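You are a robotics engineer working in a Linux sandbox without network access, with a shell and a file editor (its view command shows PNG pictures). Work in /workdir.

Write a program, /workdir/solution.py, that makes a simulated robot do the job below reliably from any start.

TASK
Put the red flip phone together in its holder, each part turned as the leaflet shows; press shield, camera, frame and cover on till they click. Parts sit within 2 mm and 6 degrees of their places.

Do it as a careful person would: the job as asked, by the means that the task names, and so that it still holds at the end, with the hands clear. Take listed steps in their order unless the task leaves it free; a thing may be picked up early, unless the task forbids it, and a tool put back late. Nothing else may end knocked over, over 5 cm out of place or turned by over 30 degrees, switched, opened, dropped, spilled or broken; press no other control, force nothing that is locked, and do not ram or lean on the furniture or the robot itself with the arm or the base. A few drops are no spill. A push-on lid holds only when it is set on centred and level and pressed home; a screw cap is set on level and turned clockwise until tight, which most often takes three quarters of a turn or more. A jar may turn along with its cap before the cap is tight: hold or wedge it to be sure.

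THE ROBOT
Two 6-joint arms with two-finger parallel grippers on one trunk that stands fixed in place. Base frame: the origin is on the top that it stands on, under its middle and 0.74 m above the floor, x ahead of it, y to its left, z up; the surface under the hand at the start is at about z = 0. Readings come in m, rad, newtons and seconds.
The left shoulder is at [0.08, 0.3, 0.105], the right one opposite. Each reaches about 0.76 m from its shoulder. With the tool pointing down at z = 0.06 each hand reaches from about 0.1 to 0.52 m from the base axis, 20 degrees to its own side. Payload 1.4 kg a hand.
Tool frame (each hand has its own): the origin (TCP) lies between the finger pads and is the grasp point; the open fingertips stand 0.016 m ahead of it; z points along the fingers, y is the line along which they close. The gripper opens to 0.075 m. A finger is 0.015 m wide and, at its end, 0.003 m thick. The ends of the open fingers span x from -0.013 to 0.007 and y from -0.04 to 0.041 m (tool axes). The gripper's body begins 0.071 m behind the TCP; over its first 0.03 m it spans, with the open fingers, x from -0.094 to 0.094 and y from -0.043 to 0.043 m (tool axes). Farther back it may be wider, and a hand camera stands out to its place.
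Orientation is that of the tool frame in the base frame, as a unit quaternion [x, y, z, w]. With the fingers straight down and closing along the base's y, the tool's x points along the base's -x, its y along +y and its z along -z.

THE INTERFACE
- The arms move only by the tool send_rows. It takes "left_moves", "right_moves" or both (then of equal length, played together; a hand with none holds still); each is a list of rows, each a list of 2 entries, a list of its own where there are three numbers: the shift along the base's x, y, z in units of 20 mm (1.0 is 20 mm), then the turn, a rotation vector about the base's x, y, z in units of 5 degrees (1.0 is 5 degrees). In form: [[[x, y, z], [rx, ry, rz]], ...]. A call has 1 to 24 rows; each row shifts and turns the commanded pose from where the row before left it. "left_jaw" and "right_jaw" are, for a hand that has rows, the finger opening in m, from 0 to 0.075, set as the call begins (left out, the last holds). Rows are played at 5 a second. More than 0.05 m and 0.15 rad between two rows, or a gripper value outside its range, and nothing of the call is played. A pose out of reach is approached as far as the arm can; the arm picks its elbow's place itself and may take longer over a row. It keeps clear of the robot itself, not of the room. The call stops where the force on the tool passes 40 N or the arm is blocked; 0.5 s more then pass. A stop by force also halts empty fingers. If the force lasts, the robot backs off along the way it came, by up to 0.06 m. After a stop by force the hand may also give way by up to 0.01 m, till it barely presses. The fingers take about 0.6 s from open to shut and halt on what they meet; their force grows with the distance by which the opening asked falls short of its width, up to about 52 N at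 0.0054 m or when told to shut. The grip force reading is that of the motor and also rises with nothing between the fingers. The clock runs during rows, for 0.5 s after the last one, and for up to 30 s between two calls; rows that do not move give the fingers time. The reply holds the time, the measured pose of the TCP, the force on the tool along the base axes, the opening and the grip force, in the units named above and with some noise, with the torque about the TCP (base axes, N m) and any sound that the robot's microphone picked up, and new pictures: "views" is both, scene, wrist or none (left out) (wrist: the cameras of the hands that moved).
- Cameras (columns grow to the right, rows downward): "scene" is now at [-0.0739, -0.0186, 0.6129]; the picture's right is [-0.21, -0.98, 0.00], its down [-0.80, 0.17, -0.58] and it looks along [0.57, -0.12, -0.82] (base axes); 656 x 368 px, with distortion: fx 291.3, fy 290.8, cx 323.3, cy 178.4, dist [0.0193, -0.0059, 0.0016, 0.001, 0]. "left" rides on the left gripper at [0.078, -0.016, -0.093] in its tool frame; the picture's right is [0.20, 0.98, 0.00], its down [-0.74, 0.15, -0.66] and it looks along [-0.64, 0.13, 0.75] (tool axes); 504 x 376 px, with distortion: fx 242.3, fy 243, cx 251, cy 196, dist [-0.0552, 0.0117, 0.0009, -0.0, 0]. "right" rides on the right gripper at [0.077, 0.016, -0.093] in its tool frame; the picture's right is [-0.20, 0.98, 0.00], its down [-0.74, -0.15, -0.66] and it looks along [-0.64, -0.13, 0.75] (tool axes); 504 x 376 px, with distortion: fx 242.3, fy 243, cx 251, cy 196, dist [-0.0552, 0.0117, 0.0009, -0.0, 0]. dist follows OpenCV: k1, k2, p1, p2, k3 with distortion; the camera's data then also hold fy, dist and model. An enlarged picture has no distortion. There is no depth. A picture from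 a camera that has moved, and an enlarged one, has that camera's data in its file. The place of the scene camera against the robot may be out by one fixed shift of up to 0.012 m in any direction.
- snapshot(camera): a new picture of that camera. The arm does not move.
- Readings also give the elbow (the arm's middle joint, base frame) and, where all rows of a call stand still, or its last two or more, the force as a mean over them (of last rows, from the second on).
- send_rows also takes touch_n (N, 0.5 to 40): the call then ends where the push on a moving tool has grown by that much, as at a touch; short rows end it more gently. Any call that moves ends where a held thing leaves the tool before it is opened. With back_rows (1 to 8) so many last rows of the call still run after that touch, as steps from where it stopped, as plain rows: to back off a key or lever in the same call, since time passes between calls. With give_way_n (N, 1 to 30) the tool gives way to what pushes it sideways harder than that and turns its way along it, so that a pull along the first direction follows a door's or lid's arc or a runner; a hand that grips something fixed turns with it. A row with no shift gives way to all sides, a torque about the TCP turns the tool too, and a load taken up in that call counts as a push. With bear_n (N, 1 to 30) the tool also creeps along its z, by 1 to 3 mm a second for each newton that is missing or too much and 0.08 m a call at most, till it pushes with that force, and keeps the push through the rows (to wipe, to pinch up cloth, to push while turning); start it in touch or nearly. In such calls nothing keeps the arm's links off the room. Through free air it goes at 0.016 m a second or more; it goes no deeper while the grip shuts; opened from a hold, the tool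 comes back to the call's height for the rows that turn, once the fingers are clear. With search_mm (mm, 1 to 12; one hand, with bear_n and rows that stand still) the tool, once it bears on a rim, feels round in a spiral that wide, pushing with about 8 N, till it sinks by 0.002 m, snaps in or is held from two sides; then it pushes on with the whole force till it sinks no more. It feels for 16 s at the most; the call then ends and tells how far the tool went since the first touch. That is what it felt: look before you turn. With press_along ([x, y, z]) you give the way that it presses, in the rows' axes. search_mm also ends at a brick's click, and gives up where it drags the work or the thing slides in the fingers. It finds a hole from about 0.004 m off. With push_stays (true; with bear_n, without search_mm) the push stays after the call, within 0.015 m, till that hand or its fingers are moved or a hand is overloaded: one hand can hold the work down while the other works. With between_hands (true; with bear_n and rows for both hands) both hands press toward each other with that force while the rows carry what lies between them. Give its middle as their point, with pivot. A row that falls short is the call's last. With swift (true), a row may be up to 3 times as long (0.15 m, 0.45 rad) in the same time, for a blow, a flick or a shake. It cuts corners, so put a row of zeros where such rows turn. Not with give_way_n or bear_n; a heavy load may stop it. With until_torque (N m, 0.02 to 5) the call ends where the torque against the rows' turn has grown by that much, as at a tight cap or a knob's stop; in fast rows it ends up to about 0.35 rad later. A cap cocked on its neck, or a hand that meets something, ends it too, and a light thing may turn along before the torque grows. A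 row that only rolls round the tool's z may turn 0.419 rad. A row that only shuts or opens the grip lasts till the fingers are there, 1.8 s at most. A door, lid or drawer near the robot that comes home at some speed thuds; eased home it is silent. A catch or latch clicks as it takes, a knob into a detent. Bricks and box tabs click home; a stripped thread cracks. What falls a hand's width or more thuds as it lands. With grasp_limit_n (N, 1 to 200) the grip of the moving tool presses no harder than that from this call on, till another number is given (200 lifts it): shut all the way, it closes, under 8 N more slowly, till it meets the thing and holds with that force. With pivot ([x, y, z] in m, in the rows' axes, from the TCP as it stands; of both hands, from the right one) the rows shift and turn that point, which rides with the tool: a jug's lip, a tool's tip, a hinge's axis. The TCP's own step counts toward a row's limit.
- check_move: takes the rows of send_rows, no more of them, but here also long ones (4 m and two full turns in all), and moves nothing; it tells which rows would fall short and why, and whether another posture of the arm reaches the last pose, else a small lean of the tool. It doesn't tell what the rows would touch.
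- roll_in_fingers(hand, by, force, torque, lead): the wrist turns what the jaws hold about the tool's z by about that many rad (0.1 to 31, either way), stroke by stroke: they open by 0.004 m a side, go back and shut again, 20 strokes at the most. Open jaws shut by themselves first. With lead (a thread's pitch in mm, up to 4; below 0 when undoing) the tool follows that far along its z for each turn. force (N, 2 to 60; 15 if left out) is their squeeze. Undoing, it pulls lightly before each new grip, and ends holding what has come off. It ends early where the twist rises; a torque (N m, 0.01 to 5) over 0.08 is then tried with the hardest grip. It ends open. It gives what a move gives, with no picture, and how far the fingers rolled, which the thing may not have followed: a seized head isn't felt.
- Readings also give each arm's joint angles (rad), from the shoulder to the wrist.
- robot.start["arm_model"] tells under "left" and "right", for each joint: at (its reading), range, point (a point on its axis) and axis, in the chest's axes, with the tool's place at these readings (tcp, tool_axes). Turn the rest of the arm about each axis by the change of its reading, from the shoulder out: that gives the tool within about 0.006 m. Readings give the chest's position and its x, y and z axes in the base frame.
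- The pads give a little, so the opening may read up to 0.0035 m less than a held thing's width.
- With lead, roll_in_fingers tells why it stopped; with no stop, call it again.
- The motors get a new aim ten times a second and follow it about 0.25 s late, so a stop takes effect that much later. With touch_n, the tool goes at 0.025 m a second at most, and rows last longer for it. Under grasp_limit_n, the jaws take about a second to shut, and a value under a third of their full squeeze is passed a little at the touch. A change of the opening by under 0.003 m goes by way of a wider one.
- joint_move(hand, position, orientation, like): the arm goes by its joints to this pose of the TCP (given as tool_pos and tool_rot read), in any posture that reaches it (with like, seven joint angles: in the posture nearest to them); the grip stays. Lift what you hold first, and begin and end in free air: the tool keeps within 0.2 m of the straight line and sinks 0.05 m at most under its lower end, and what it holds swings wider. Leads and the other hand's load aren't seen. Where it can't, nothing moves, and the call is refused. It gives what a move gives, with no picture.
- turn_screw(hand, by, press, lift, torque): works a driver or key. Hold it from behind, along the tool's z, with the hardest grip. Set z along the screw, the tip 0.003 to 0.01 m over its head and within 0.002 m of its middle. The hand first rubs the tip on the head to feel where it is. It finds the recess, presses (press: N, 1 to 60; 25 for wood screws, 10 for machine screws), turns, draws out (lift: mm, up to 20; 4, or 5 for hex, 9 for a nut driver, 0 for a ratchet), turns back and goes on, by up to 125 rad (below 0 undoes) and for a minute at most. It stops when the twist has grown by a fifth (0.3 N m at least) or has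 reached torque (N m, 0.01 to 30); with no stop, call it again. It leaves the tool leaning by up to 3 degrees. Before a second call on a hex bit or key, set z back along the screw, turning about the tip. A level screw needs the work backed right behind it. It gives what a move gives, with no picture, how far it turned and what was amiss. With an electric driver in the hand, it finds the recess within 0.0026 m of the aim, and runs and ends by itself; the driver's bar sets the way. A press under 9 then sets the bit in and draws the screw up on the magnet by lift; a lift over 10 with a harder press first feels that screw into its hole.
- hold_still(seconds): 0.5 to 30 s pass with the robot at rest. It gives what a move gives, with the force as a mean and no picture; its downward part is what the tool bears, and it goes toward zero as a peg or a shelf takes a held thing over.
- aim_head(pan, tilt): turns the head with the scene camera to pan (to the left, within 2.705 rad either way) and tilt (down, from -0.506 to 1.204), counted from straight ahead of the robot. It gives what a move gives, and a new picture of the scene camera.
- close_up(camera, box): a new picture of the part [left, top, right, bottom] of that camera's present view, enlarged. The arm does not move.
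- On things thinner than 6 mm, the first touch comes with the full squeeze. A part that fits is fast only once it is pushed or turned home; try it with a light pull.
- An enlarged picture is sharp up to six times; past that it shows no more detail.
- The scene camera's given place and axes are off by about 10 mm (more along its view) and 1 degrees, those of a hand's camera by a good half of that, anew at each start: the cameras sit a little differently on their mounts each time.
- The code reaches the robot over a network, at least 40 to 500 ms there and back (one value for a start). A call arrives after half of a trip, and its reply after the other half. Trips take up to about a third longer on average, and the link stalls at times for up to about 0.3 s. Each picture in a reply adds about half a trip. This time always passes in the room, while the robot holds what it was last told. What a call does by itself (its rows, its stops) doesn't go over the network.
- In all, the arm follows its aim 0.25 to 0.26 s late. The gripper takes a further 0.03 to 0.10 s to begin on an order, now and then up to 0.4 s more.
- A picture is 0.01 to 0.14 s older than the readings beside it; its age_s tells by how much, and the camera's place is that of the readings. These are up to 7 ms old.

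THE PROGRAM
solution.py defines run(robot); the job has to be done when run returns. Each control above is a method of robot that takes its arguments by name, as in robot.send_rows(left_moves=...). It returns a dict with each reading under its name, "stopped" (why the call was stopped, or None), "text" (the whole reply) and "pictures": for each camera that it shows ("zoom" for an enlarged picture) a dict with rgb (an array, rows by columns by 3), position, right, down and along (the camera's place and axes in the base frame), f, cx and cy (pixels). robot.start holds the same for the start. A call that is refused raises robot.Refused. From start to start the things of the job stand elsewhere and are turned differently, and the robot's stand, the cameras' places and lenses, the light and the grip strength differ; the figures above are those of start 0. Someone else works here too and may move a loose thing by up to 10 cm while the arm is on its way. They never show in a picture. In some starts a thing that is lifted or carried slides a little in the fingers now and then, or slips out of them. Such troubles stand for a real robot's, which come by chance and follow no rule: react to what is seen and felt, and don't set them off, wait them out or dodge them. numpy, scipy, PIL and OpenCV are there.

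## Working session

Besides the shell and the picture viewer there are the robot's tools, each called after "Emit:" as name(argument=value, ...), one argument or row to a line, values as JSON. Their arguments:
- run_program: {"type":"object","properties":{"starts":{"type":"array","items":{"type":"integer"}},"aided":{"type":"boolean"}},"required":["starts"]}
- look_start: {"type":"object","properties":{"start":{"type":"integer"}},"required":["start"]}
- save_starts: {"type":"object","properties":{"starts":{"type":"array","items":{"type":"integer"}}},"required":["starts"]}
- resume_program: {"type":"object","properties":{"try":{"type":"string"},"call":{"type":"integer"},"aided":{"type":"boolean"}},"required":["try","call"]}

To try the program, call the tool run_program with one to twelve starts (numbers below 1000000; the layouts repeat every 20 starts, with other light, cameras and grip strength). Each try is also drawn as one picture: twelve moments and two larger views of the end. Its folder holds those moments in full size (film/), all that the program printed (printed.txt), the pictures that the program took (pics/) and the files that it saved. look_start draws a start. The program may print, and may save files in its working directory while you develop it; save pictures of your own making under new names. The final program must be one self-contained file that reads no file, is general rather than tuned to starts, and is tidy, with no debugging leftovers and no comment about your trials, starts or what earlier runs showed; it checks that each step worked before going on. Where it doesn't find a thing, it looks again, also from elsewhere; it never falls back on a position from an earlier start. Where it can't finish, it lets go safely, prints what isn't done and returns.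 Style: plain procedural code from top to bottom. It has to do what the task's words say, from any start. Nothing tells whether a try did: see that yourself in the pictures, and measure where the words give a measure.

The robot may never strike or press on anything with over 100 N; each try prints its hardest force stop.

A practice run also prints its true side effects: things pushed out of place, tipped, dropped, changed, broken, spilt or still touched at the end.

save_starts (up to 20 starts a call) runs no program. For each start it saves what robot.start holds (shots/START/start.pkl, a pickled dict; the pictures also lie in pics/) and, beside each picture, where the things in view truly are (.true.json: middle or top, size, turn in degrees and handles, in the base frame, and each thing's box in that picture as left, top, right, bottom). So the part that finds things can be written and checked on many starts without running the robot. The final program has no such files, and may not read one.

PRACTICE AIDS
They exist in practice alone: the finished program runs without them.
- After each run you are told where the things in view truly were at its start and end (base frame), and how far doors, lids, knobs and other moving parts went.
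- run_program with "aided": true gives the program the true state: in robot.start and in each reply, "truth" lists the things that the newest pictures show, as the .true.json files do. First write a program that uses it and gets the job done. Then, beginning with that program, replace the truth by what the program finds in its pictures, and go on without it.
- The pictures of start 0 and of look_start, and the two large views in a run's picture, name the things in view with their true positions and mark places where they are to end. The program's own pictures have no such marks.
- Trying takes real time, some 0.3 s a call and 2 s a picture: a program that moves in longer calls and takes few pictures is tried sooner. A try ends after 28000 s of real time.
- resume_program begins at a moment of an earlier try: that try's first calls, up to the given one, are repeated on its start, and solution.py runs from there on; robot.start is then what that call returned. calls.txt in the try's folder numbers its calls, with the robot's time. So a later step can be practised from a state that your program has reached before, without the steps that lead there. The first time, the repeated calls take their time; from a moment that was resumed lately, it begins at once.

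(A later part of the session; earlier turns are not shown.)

```bash
cd /workdir && ls -la . src dev && cat src/10_geom.py src/20_shapes.py src/40_vision.py
```

```text
.:
total 52
drwxr-xr-x  9 agent agent 4096 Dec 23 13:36 .
drwxr-xr-x 22 root  root  4096 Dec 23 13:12 ..
drwxr-xr-x  2 agent agent 4096 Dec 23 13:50 dev
-rw-r--r--  1 agent agent  565 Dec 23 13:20 mont.py
drwxr-xr-x  2 agent agent 4096 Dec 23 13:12 pics
drwxr-xr-x 13 agent agent 4096 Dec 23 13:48 runs
drwxr-xr-x 22 agent agent 4096 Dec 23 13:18 shots
-rw-r--r--  1 agent agent 5917 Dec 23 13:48 solution.py
drwxr-xr-x  2 agent agent 4096 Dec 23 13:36 src
drwxr-xr-x  3 agent agent 4096 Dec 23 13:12 start0
drwxr-xr-x  2 agent agent 4096 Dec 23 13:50 tmp

dev:
total 104
drwxr-xr-x 2 agent agent 4096 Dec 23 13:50 .
drwxr-xr-x 9 agent agent 4096 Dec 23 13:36 ..
-rw-r--r-- 1 agent agent 1254 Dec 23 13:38 a1.py
-rw-r--r-- 1 agent agent 1501 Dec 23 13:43 a2.py
-rw-r--r-- 1 agent agent  835 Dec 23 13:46 a3.py
-rw-r--r-- 1 agent agent 2808 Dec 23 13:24 base.py
-rw-r--r-- 1 agent agent 1783 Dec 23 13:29 data.py
-rw-r--r-- 1 agent agent  946 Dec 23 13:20 e1.py
-rw-r--r-- 1 agent agent 1870 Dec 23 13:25 e2.py
-rw-r--r-- 1 agent agent 3500 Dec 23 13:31 e3.py
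-rw-r--r-- 1 agent agent 1111 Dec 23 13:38 e4.py
-rw-r--r-- 1 agent agent  829 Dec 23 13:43 e5.py
-rw-r--r-- 1 agent agent  663 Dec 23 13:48 e6.py
-rw-r--r-- 1 agent agent  898 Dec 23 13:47 f0.py
-rw-r--r-- 1 agent agent 1762 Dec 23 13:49 f1.py
-rw-r--r-- 1 agent agent 1917 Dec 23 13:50 f2.py
-rw-r--r-- 1 agent agent 1048 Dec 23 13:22 kin.py
-rw-r--r-- 1 agent agent 2658 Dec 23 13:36 lib.py
-rw-r--r-- 1 agent agent 1111 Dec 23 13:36 m0.py
-rw-r--r-- 1 agent agent 4419 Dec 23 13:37 m1.py
-rw-r--r-- 1 agent agent 2473 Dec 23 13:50 m2.py
-rw-r--r-- 1 agent agent 2106 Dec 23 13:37 pfit.py
-rw-r--r-- 1 agent agent  732 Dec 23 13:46 plot.py
-rw-r--r-- 1 agent agent 1309 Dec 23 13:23 topview.py
-rw-r--r-- 1 agent agent 1398 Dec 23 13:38 trav.py

src:
total 28
drwxr-xr-x 2 agent agent 4096 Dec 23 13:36 .
drwxr-xr-x 9 agent agent 4096 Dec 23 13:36 ..
-rw-r--r-- 1 agent agent 1391 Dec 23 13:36 10_geom.py
-rw-r--r-- 1 agent agent 2295 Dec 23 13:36 20_shapes.py
-rw-r--r-- 1 agent agent 8771 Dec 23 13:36 40_vision.py
import cv2
import numpy as np
from scipy.spatial.transform import Rotation

# ---------------------------------------------------------------- geometry
# Poses are 4x4 matrices. Lengths are in mm; angles are in degrees, joints and twists in rad.


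def pose(x=0.0, y=0.0, z=0.0, yaw=0.0, pitch=0.0, roll=0.0):
    T = np.eye(4)
    T[:3, :3] = Rotation.from_euler("ZYX", [yaw, pitch, roll], degrees=True).as_matrix()
    T[:3, 3] = x, y, z
    return T


def inv(T):
    return np.linalg.inv(T)


def apply(T, points):
    return np.asarray(points, float) @ T[:3, :3].T + T[:3, 3]


def from_twist(twist):
    T = np.eye(4)
    T[:3, :3] = Rotation.from_rotvec(twist[3:]).as_matrix()
    T[:3, 3] = twist[:3]
    return T


def to_twist(T):
    return np.r_[T[:3, 3], Rotation.from_matrix(T[:3, :3]).as_rotvec()]


def step_between(A, B):
    """Shift and rotation vector, in base axes, that lead from pose A to pose B."""
    return np.r_[B[:3, 3] - A[:3, 3], Rotation.from_matrix(B[:3, :3] @ A[:3, :3].T).as_rotvec()]


def yaw_of(T):
    return np.degrees(np.arctan2(-T[0, 1], T[1, 1]))


def tilt_of(T):
    return np.degrees(np.arccos(np.clip(T[2, 2], -1, 1)))


def wrap(angle):
    return (angle + 180) % 360 - 180


def spread(xy, z, tilt, yaw):
    """Standard deviations of a pose, as a twist in the thing's own axes."""
    return np.r_[xy, xy, z, np.radians([tilt, tilt, yaw])]


# ---------------------------------------------------------------- what the things look like
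# A thing is a table of edge points: place, outward normal, tone, side.
# The tone weighs the colours so that the inside of an outline is the brighter side.
# Thing axes: x toward the phone's hinge, y to the left, z up from the thing's underside.

LIGHT = (0.4, 0.4, 0.2)
DARK = (-0.33, -0.34, -0.33)
RED = (1.0, -0.6, -0.3)
BLUE = (-0.9, 0.0, 0.6)
GREEN = (-0.8, 0.3, -0.3)
YELLOW = (0.6, 0.3, -0.9)
WARM = (0.9, 0.1, -0.5)
ALL, NEAR, FAR = 0, 1, -1  # an edge shows always, or only where its wall faces to / from the camera


def rectangle(x, y, length, width, radius=0.0):
    corners = []
    for k, (sx, sy) in enumerate([(1, 1), (-1, 1), (-1, -1), (1, -1)]):
        for a in np.radians(90 * k + np.linspace(0, 90, 5 if radius else 1)):
            corners.append([x + sx * (length / 2 - radius) + radius * np.cos(a),
                            y + sy * (width / 2 - radius) + radius * np.sin(a)])
    return np.array(corners)


def line(a, b, z, tone, side=ALL, step=1.5):
    """Edge points from a to b, with the inside on the left."""
    a, b = np.array(a, float), np.array(b, float)
    length = np.linalg.norm(b - a)
    count = int(length / step + 0.5)
    dx, dy = (b - a) / length
    return np.array([[*(a + (b - a) * (k + 0.75) / (count + 0.5)), z, dy, -dx, 0, *tone, side]
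                     for k in range(count)]).reshape(-1, 10)


def outline(corners, z, tone, side=ALL, step=1.5):
    return np.vstack([line(a, b, z, tone, side, step) for a, b in zip(corners, np.roll(corners, -1, 0))])


def circle(x, y, radius, z, tone, side=ALL, count=12):
    return np.array([[x + radius * np.cos(a), y + radius * np.sin(a), z, np.cos(a), np.sin(a), 0, *tone, side]
                     for a in np.linspace(0, 2 * np.pi, count, endpoint=False)])


def block(corners, bottom, top, tone, step=1.5):
    """The silhouette of an upright prism."""
    return np.vstack([outline(corners, bottom, tone, NEAR, step), outline(corners, top, tone, FAR, step)])


def mirrored(edges, axis):
    other = edges.copy()
    other[:, [axis, axis + 3]] *= -1
    return np.vstack([edges, other])


def moved(edges, T):
    return np.c_[apply(T, edges[:, :3]), edges[:, 3:6] @ T[:3, :3].T, edges[:, 6:]]


# ---------------------------------------------------------------- finding things in pictures


def as_view(picture):
    """An enlarged (undistorted) picture, ready for measuring."""
    camera = np.eye(4)
    axes = np.array([picture["right"], picture["down"], picture["along"]]).T
    camera[:3, :3] = Rotation.from_matrix(axes).as_matrix()
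    camera[:3, 3] = np.array(picture["position"]) * 1000
    image = picture["rgb"].astype(np.float32)
    return {"image": cv2.GaussianBlur(image, (0, 0), 0.7), "camera": camera, "f": picture["f"],
            "centre": np.array([picture["cx"], picture["cy"]]), "hidden": np.zeros(image.shape[:2], np.uint8)}


def pixels(view, points):
    """Pixels of points that are given in the camera's axes."""
    return view["f"] * points[..., :2] / np.maximum(points[..., 2:], 1.0) + view["centre"]


def sample(image, uv):
    uv = uv.astype(np.float32)
    return cv2.remap(image, uv[..., 0], uv[..., 1], cv2.INTER_LINEAR, borderMode=cv2.BORDER_REPLICATE)


def hide(view, points, margin):
    """Marks what lies behind a convex body (corners in the camera's axes) as not to be measured."""
    hull = cv2.convexHull(np.clip(pixels(view, points), -9000, 9000).astype(np.int32))
    cv2.fillConvexPoly(view["hidden"], hull, 1)
    cv2.polylines(view["hidden"], [hull], True, 1, int(2 * margin * view["f"] / points[:, 2].max()) + 3)


def behind_boxes(points, eye, boxes):
    """Which points are hidden from the eye by a box (x0, y0, z0, x1, y1, z1)."""
    ray = (eye - points + 1e-9)[:, None]
    a, b = (boxes[:, :3] - points[:, None]) / ray, (boxes[:, 3:] - points[:, None]) / ray
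    enter, leave = np.minimum(a, b).max(2), np.maximum(a, b).min(2)
    return (leave > np.maximum(enter, 0) + 1e-3).any(1)


def facing(thing, eye):
    edges = thing["edges"]
    ray = eye - edges[:, :3]
    toward = np.sum(ray * edges[:, 3:6], 1) / np.linalg.norm(ray, axis=1)
    edges = edges[toward * edges[:, 9] >= 0]
    return edges[~behind_boxes(edges[:, :3], eye, np.reshape(thing["boxes"], (-1, 6)))]


def visible(view, thing, T):
    """The edge points of a thing at pose T that a view shows."""
    M = inv(view["camera"]) @ T
    edges = facing(thing, inv(M)[:3, 3])
    uv = np.round(pixels(view, apply(M, edges[:, :3]))).astype(int)
    rows, columns = view["hidden"].shape
    inside = (uv >= 4).all(1) & (uv[:, 0] < columns - 4) & (uv[:, 1] < rows - 4)
    return edges[inside][view["hidden"][uv[inside, 1], uv[inside, 0]] == 0]


def match_edges(view, edges, T, reach):
    """Seeks each edge point across its edge. Gives pixel, normal, whether found and pixels per mm."""
    M = inv(view["camera"]) @ T
    points = apply(M, edges[:, :3])
    uv = pixels(view, points)
    along = pixels(view, points + 0.1 * np.cross([0, 0, 1], edges[:, 3:6]) @ M[:3, :3].T) - uv
    normal = along[:, ::-1] * [-1, 1] / np.linalg.norm(along, axis=1, keepdims=True)
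    scale = view["f"] / points[:, 2]
    radius = np.maximum(reach * scale, 2.5)
    steps = np.arange(-int(radius.max()) - 3, int(radius.max()) + 4)
    strip = uv[:, None] + steps[None, :, None] * normal[:, None]
    beside = (normal[:, ::-1] * [-1, 1])[:, None]
    colours = sum(sample(view["image"], strip + k * beside) for k in (-1.2, 0, 1.2)) / 3
    tone = np.einsum("nsc,nc->ns", colours, edges[:, 6:9])
    slope = (tone[:, :-2] - tone[:, 2:]) / 2
    before, here, after = slope[:, :-2], slope[:, 1:-1], slope[:, 2:]
    away = steps[None, 2:-2] / radius[:, None]
    peak = (here >= before) & (here > after) & (here > 1.6) & (np.abs(away) <= 1)
    best = np.argmax(np.where(peak, here * np.exp(-away ** 2), 0), 1)
    at = np.arange(len(edges)), best
    bend = np.minimum(before[at] - 2 * here[at] + after[at], -1e-6)
    offset = steps[2:-2][best] + np.clip(0.5 * (before[at] - after[at]) / bend, -0.5, 0.5)
    return uv + offset[:, None] * normal, normal, peak[at], scale


def edge_errors(view, edges, T, found, normal):
    """Distances in pixels from the found edges, and their slopes by a twist of the thing."""
    M = inv(view["camera"]) @ T
    points = apply(M, edges[:, :3])
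    error = np.sum((found - pixels(view, points)) * normal, 1)
    slope = np.c_[normal, -np.sum(normal * points[:, :2], 1) / points[:, 2]] * view["f"] / points[:, 2:]
    slope = slope @ M[:3, :3]
    return error, np.c_[slope, np.cross(edges[:, :3], slope)]


def fit(views, thing, guess, deviation, reach=2.0):
    """Fits a thing's pose to the edges in the views, from a guess with the given deviation.

    Gives the pose, the share of its visible edge points that agree, and the pose's information.
    """
    T, share, information = guess, 0.0, np.zeros((6, 6))
    prior = np.diag(1 / deviation ** 2)
    for reach in [r for r in (6, 4, 3, 2, 1.4, 1, 0.7, 0.5, 0.35, 0.3) if r <= reach]:
        shown = [(view, visible(view, thing, T)) for view in views]
        matches = [(view, edges, *match_edges(view, edges, T, reach)) for view, edges in shown if len(edges)]
        if sum(len(m[1]) for m in matches) < 12:
            return T, 0.0, np.zeros((6, 6))
        found = np.concatenate([m[4] for m in matches])
        scale = np.concatenate([m[5] for m in matches])
        limit = np.maximum(reach * scale, 1.6)
        noise = np.hypot(0.5, 0.12 * scale) * max(1.0, reach / 0.5)
        for narrow in (1.5, 1.0, 0.7, 0.7):
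            parts = [edge_errors(view, edges, T, uv, normal) for view, edges, uv, normal, _, _ in matches]
            error, slope = np.concatenate([p[0] for p in parts]), np.vstack([p[1] for p in parts])
            weight = found * np.maximum(1 - (error / (narrow * limit)) ** 2, 0) ** 2 / noise ** 2
            information = slope.T @ (slope * weight[:, None])
            pull = slope.T @ (weight * error) - prior @ to_twist(inv(guess) @ T)
            T = T @ from_twist(np.linalg.solve(information + prior, pull))
        share = np.mean(found & (np.abs(error) < np.maximum(0.2 * scale, 1.0)))
    return T, share, information


def search(view, thing, guess, reach, turns, cell, count=1):
    """Slides and turns a thing in its own plane around a guess. Gives the best (score, pose) pairs."""
    M = inv(view["camera"]) @ guess
    eye = inv(M)[:3, 3]
    height = np.median(thing["edges"][:, 2])
    border = int(np.linalg.norm(thing["edges"][:, :2], axis=1).max() / cell) + int(20 / cell)
    nx, ny = (np.broadcast_to(reach, 2) / cell).astype(int)
    xs, ys = np.arange(-nx - border, nx + border + 1) * cell, np.arange(-ny - border, ny + border + 1) * cell
    uv = pixels(view, apply(M, np.stack(np.broadcast_arrays(xs[:, None], ys[None], height), -1)))
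    blur = max(0.4 * cell * view["f"] / np.linalg.norm(eye), 0.3)
    top = cv2.GaussianBlur(sample(cv2.GaussianBlur(view["image"], (0, 0), blur), uv), (0, 0), 0.7)
    rows, columns = view["hidden"].shape
    shown = (uv > 0).all(2) & (uv[..., 0] < columns) & (uv[..., 1] < rows) & (sample(view["hidden"], uv) == 0)
    slopes, answers = {}, {}

    def answer(tone, direction):
        if tone not in slopes:
            gx, gy = np.gradient(top @ np.float32(tone))
            size = np.hypot(gx, gy) + 1e-3
            slopes[tone] = gx / size, gy / size, size ** 2 / (size ** 2 + 9)
        if (tone, direction) not in answers:
            gx, gy, strength = slopes[tone]
            agree = -(gx * float(np.cos(direction * np.pi / 12)) + gy * float(np.sin(direction * np.pi / 12)))
            answers[tone, direction] = np.where(shown, 50 * strength * np.maximum(agree, 0) ** 4, 12).astype(np.int16)
        return answers[tone, direction]

    best = np.zeros((2 * nx + 1, 2 * ny + 1))
    best_turn = np.zeros_like(best)
    for turn in turns:
        edges = moved(facing(thing, apply(pose(yaw=-turn), eye)), pose(yaw=turn))
        edges = edges[np.linspace(0, len(edges) - 1, min(len(edges), 160)).astype(int)]
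        flat = eye[:2] + (edges[:, :2] - eye[:2]) * (height - eye[2]) / (edges[:, 2:3] - eye[2])
        cells = np.clip(np.round(flat / cell).astype(int) + border, 0, 2 * border)
        directions = np.round(np.arctan2(edges[:, 4], edges[:, 3]) * 12 / np.pi).astype(int) % 24
        total = np.zeros(best.shape, np.int16)
        for (i, j), tone, direction in zip(cells, edges[:, 6:9], directions):
            total += answer(tuple(tone), direction)[i:i + 2 * nx + 1, j:j + 2 * ny + 1]
        score = total / (50 * len(edges))
        best_turn[score > best] = turn
        best = np.maximum(best, score)
    results, gap = [], int(2.5 / cell) + 2
    for _ in range(count):
        i, j = np.unravel_index(np.argmax(best), best.shape)
        results.append((best[i, j], guess @ pose((i - nx) * cell, (j - ny) * cell, 0, best_turn[i, j])))
        best[max(i - gap, 0):i + gap + 1, max(j - gap, 0):j + gap + 1] = 0
    return results
```

```bash
cd /workdir && cat dev/base.py dev/kin.py dev/trav.py dev/data.py dev/lib.py
```

```text
import numpy as np, cv2, pickle, time
from scipy.spatial.transform import Rotation as Rot
np.set_printoptions(precision=2,suppress=True,linewidth=200)
LOG=[]
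class Rec:
    def __init__(s,r):
        s.r=r; s.start=r.start; s.Refused=r.Refused; s.last=r.start; s.n=0
    def __getattr__(s,name):
        def f(**k):
            r=getattr(s.r,name)(**k)
            if 'left_tool_pos' in r: s.last=r
            d={a:b for a,b in r.items() if a!='pictures'}
            d['pictures']={c:{a:b for a,b in p.items() if a!='rgb'} for c,p in r.get('pictures',{}).items()}
            if d['pictures']: s.n+=1
            d['call']=name; d['args']=k; d['pic']=s.n; d['tag']=TAG[0]
            d['cmd']={h:(CMD[h][0].copy(),CMD[h][1].as_quat()) for h in CMD}
            d['state']={a:b for a,b in s.last.items() if a not in('pictures','text','arm_model','truth')}
            LOG.append(d); return r
        return f
CMD={}; TAG=['']
DOWN=Rot.from_quat([0,1,0,0])
def init(robot):
    for h in ('left','right'):
        CMD[h]=[np.array(robot.start[h+'_tool_pos']),Rot.from_quat(robot.start[h+'_tool_rot'])]
    return Rec(robot)
def ori(yaw=0,pitch=0,roll=0):
    return Rot.from_euler('ZYX',[yaw,pitch,roll],degrees=True)*DOWN
def go(robot,h,p,R=None,step=0.03,still=0,**k):
    p=np.array(p,float); R=CMD[h][1] if R is None else R
    d=p-CMD[h][0]; w=(R*CMD[h][1].inv()).as_rotvec()
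    n=int(max(1,np.ceil(np.linalg.norm(d)/step),np.ceil(np.linalg.norm(w)/0.14)))
    rows=[[list(d/n/0.02),list(np.degrees(w)/n/5)]]*n+[[[0,0,0],[0,0,0]]]*still
    CMD[h]=[p,R]
    for i in range(0,len(rows),24):
        r=robot.send_rows(**{h+'_moves':rows[i:i+24]},**k)
    return r
def show(r,h,t=''):
    e=(np.array(r[h+'_tool_pos'])-CMD[h][0])*1000
    w=np.degrees((Rot.from_quat(r[h+'_tool_rot'])*CMD[h][1].inv()).as_rotvec())
    print(t,'t%.1f'%r['clock'],'cmd',CMD[h][0]*1000,'pos',np.array(r[h+'_tool_pos'])*1000,'err',e,w,'F',r[h+'_ft_force'],r['stopped'] or '')
def save():
    pickle.dump(LOG,open('log.pkl','wb'))
def proj(p,X):
    R=np.array([p['right'],p['down'],p['along']]); c=(np.array(X)-np.array(p['position']))@R.T
    return np.stack([p['f']*c[...,0]/c[...,2]+p['cx'],p['f']*c[...,1]/c[...,2]+p['cy']],-1)
def odd(r):
    ex=[l for l in r['text'].split('\n') if not l.startswith(('left_','right_','chest','head','clock','pictures')) and 'joints allow' not in l]
    if ex: print(TAG[0],ex)
def tiles(robot,h,b,zoom):
    w,hh=504/zoom,376/zoom
    b=[max(b[0],0),max(b[1],0),min(b[2],504),min(b[3],376)]
    nx=int(np.ceil((b[2]-b[0])/w)); ny=int(np.ceil((b[3]-b[1])/hh))
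    xs=np.linspace(b[0],b[2],nx+1); ys=np.linspace(b[1],b[3],ny+1)
    for i in range(nx):
        for j in range(ny):
            robot.close_up(camera=h,box=[int(xs[i]),int(ys[j]),int(np.ceil(xs[i+1])),int(np.ceil(ys[j+1]))])
import numpy as np
from scipy.spatial.transform import Rotation as Rot
def fk(m,q,chest=(0,0,0.105),jac=False):
    R=np.eye(3); t=np.array(chest,float); A=[];P=[]
    for i in range(7):
        a=np.array(m['axis'][i],float); p=np.array(m['point'][i])
        if not a.any(): continue
        a/=np.linalg.norm(a)
        A.append(R@a); P.append(R@p+t)
        r=Rot.from_rotvec(a*(q[i]-m['at'][i])).as_matrix()
        t=t+R@(p-r@p); R=R@r
    T=np.eye(4); T[:3,3]=R@np.array(m['tcp'])+t; T[:3,:3]=R@Rot.from_matrix(np.array(m['tool_axes']).T).as_matrix()
    if jac:
        A=np.array(A);P=np.array(P)
        return T,np.vstack([np.cross(A,T[:3,3]-P).T,A.T])
    return T
IDX=[0,1,3,4,5,6]
def ik(m,p,R,q=None):
    q=np.array(m['at'] if q is None else q,float)
    for _ in range(60):
        T,J=fk(m,q,jac=True)
        e=np.r_[p-T[:3,3],Rot.from_matrix(R@T[:3,:3].T).as_rotvec()]
        if np.linalg.norm(e)<1e-6: return q
        d=np.linalg.solve(J.T@J+1e-6*np.eye(6),J.T@e)
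        q[IDX]+=d*min(1,0.3/np.abs(d).max())
    return None
def travel(robot,h,p,yaw,lean=0,roll=0,**k):
    m=robot.start['arm_model'][h]; s=1 if h=='left' else -1
    q0=ik(m,CMD[h][0],CMD[h][1].as_matrix(),robot.last[h+'_joint angles'])
    b=np.arctan2(p[1]-s*0.3,p[0]-0.06)
    R=ori(yaw,-lean,roll)
    w=(b-np.radians(yaw)+np.pi)%(2*np.pi)-np.pi
    q1=ik(m,np.array(p),R.as_matrix(),[-s*b,0.4,0,1.4,1.2,1.57,-s*w])
    rg=np.array(m['range'])
    if q1 is None or (q1<rg[:,0]-1e-6).any() or (q1>rg[:,1]+1e-6).any():
        print('unreachable',TAG[0],q1); return None
    for n in range(1,80):
        Ts=[fk(m,q0+(q1-q0)*t) for t in np.linspace(0,1,n+1)]
        rows=[[list((B[:3,3]-A[:3,3])/0.02),list(np.degrees(Rot.from_matrix(B[:3,:3]@A[:3,:3].T).as_rotvec())/5)] for A,B in zip(Ts,Ts[1:])]
        if max(np.linalg.norm(r[0]) for r in rows)<1.8 and max(np.linalg.norm(r[1]) for r in rows)<1.6: break
    CMD[h]=[np.array(p,float),R]
    rows+=[[[0,0,0],[0,0,0]]]*2
    for i in range(0,len(rows),24):
        r=robot.send_rows(**{h+'_moves':rows[i:i+24]},**(k if i+24>=len(rows) else {})); odd(r)
    return r

def jrows(robot,h,qs,**k):
    m=robot.start['arm_model'][h]; rows=[]
    for q in qs:
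        T=fk(m,q); R=Rot.from_matrix(T[:3,:3])
        rows.append([list((T[:3,3]-CMD[h][0])/0.02),list(np.degrees((R*CMD[h][1].inv()).as_rotvec())/5)]); CMD[h]=[T[:3,3].copy(),R]
    r=robot.send_rows(**{h+'_moves':rows},**k); odd(r); return r
import numpy as np, cv2, pickle, json, glob, os
def load(run):
    """log entries with rgb attached"""
    run=glob.glob('/workdir/runs/%03d_*'%run)[0] if isinstance(run,int) else run
    L=pickle.load(open(run+'/log.pkl','rb'))
    fs={}
    for f in sorted(glob.glob(run+'/pics/*.png'),key=lambda f:int(os.path.basename(f).split('_')[0])):
        n,c=os.path.basename(f)[:-4].split('_')
        if int(n)>0: fs.setdefault(c,[]).append(f)
    for d in L:
        for c,p in d['pictures'].items():
            p['file']=fs[c].pop(0); p['rgb']=cv2.imread(p['file'])[:,:,::-1].copy()
    return L
def views(L):
    V={}
    for d in L:
        for c,p in d['pictures'].items():
            V.setdefault(d['tag'],[]).append(p)
    return V
def mosaic(ps,f=None):
    ps=[p for p in ps if 'dist' not in p]
    f=f or max(p['f'] for p in ps)
    B=np.array([[(0-p['cx'])/p['f'],(0-p['cy'])/p['f'],(p['rgb'].shape[1]-1-p['cx'])/p['f'],(p['rgb'].shape[0]-1-p['cy'])/p['f']] for p in ps])*f
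    x0,y0=B[:,:2].min(0); x1,y1=B[:,2:].max(0)
    M=np.zeros((int(y1-y0),int(x1-x0),3),np.uint8)
    for p in ps:
        s=f/p['f']; A=np.array([[s,0,-s*p['cx']-x0],[0,s,-s*p['cy']-y0]])
        cv2.warpAffine(p['rgb'],A,M.shape[1::-1],M,cv2.INTER_CUBIC,cv2.BORDER_TRANSPARENT)
    return dict(ps[0],rgb=M,f=f,cx=-x0,cy=-y0)
def sheet(ims,path,W=1600):
    rows=[];cur=[];w=0
    for i in ims:
        if cur and w+i.shape[1]>W: rows.append(cur);cur=[];w=0
        cur.append(i);w+=i.shape[1]
    rows.append(cur)
    W=max(sum(i.shape[1] for i in r) for r in rows)
    out=[]
    for r in rows:
        M=np.zeros((max(i.shape[0] for i in r),W,3),np.uint8);x=0
        for i in r: M[:i.shape[0],x:x+i.shape[1]]=i;x+=i.shape[1]
        out.append(M)
    cv2.imwrite(path,np.vstack(out)[:,:,::-1])
import sys,glob; sys.path.insert(0,'/workdir/dev')
from data import *
for f in ('10_geom','20_shapes','40_vision'): exec(open(f'/workdir/src/{f}.py').read())
np.set_printoptions(precision=2,suppress=True,linewidth=200)
def rectify(vs,T,z,L,W,s=8,grid=10):
    """image with x to the right, y up"""
    xs=np.arange(-L/2,L/2,1/s); ys=np.arange(W/2,-W/2,-1/s)
    X=np.stack(np.broadcast_arrays(xs[None],ys[:,None],z),-1); out=np.zeros(X.shape,np.uint8)
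    for v in vs:
        uv=pixels(v,apply(inv(v['camera'])@T,X)); h,w=v['hidden'].shape
        ok=(uv>0).all(2)&(uv[...,0]<w-1)&(uv[...,1]<h-1)
        out[ok]=sample(v['image'],uv)[ok]
    if grid:
        for x in np.arange(-200,200,grid):
            if abs(x)<L/2: cv2.putText(out,str(x),(int((x+L/2)*s)-6,10),0,0.35,(255,255,0))
            if abs(x)<W/2: cv2.putText(out,str(x),(0,int((W/2-x)*s)+3),0,0.35,(255,255,0))
            for y in np.arange(-200,200,grid): cv2.drawMarker(out,(int(round((x+L/2)*s)),int(round((W/2-y)*s))),(0,255,0),cv2.MARKER_CROSS,5)
    return out
def overlay(v,thing,T,im=None,k=1,reach=0.4):
    if im is None:
        im=v['image'].copy(); im[v['hidden']>0]=im[v['hidden']>0]*0.8+[40,0,40]
        im=cv2.resize(im.clip(0,255).astype(np.uint8),None,fx=k,fy=k,interpolation=cv2.INTER_CUBIC)
    e=visible(v,thing,T)
    if len(e):
        f,n,ok,sc=match_edges(v,e,T,reach); err,_=edge_errors(v,e,T,f,n)
        uv=pixels(v,apply(inv(v['camera'])@T,e[:,:3]))
        for p,o,r,s in zip(uv,ok,err,sc):
            cv2.circle(im,tuple(np.round(((p+0.5)*k-0.5)*16).astype(int).tolist()),14,(0,255,0) if o and abs(r)<max(1,0.2*s) else (255,0,255),-1,cv2.LINE_AA,4)
    return im
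TRUE0={'housing':pose(221.3,80,0,-95),'mat':pose(397,161,13,-9),'board':pose(410,240,13,-9),'sim':pose(376,-192,13,1),'ringer':pose(377,-242,13,1),'battery':pose(378,-301,13,1),'shield':pose(374,-99,13,1),'camera':pose(375,-147,13,1),'frame':pose(123,-116,0,224),'cover':pose(423,323,13,-9),'holder':pose(370,30,0,0),'wide':pose(410,240,0,-9),'narrow':pose(376,-203,0,1)}
LONG={'housing':'flip phone housing','mat':'key mat','board':'circuit board','sim':'sim card','ringer':'ringer','battery':'flat battery','shield':'shield can','camera':'camera module','frame':'middle frame','cover':'battery cover','holder':'holder','wide':'wide parts rest','narrow':'narrow parts rest'}
def model_views():
    V=views(load(6)); V={k:v for k,v in V.items() if not k.startswith(('flip','holder/left'))}
    V.update({k:v for k,v in views(load(7)).items() if not k.startswith(('step','fing','own','flip phone housing/right'))})
    return {k:[as_view(p) for p in v if 'dist' not in p] for k,v in V.items()}
```

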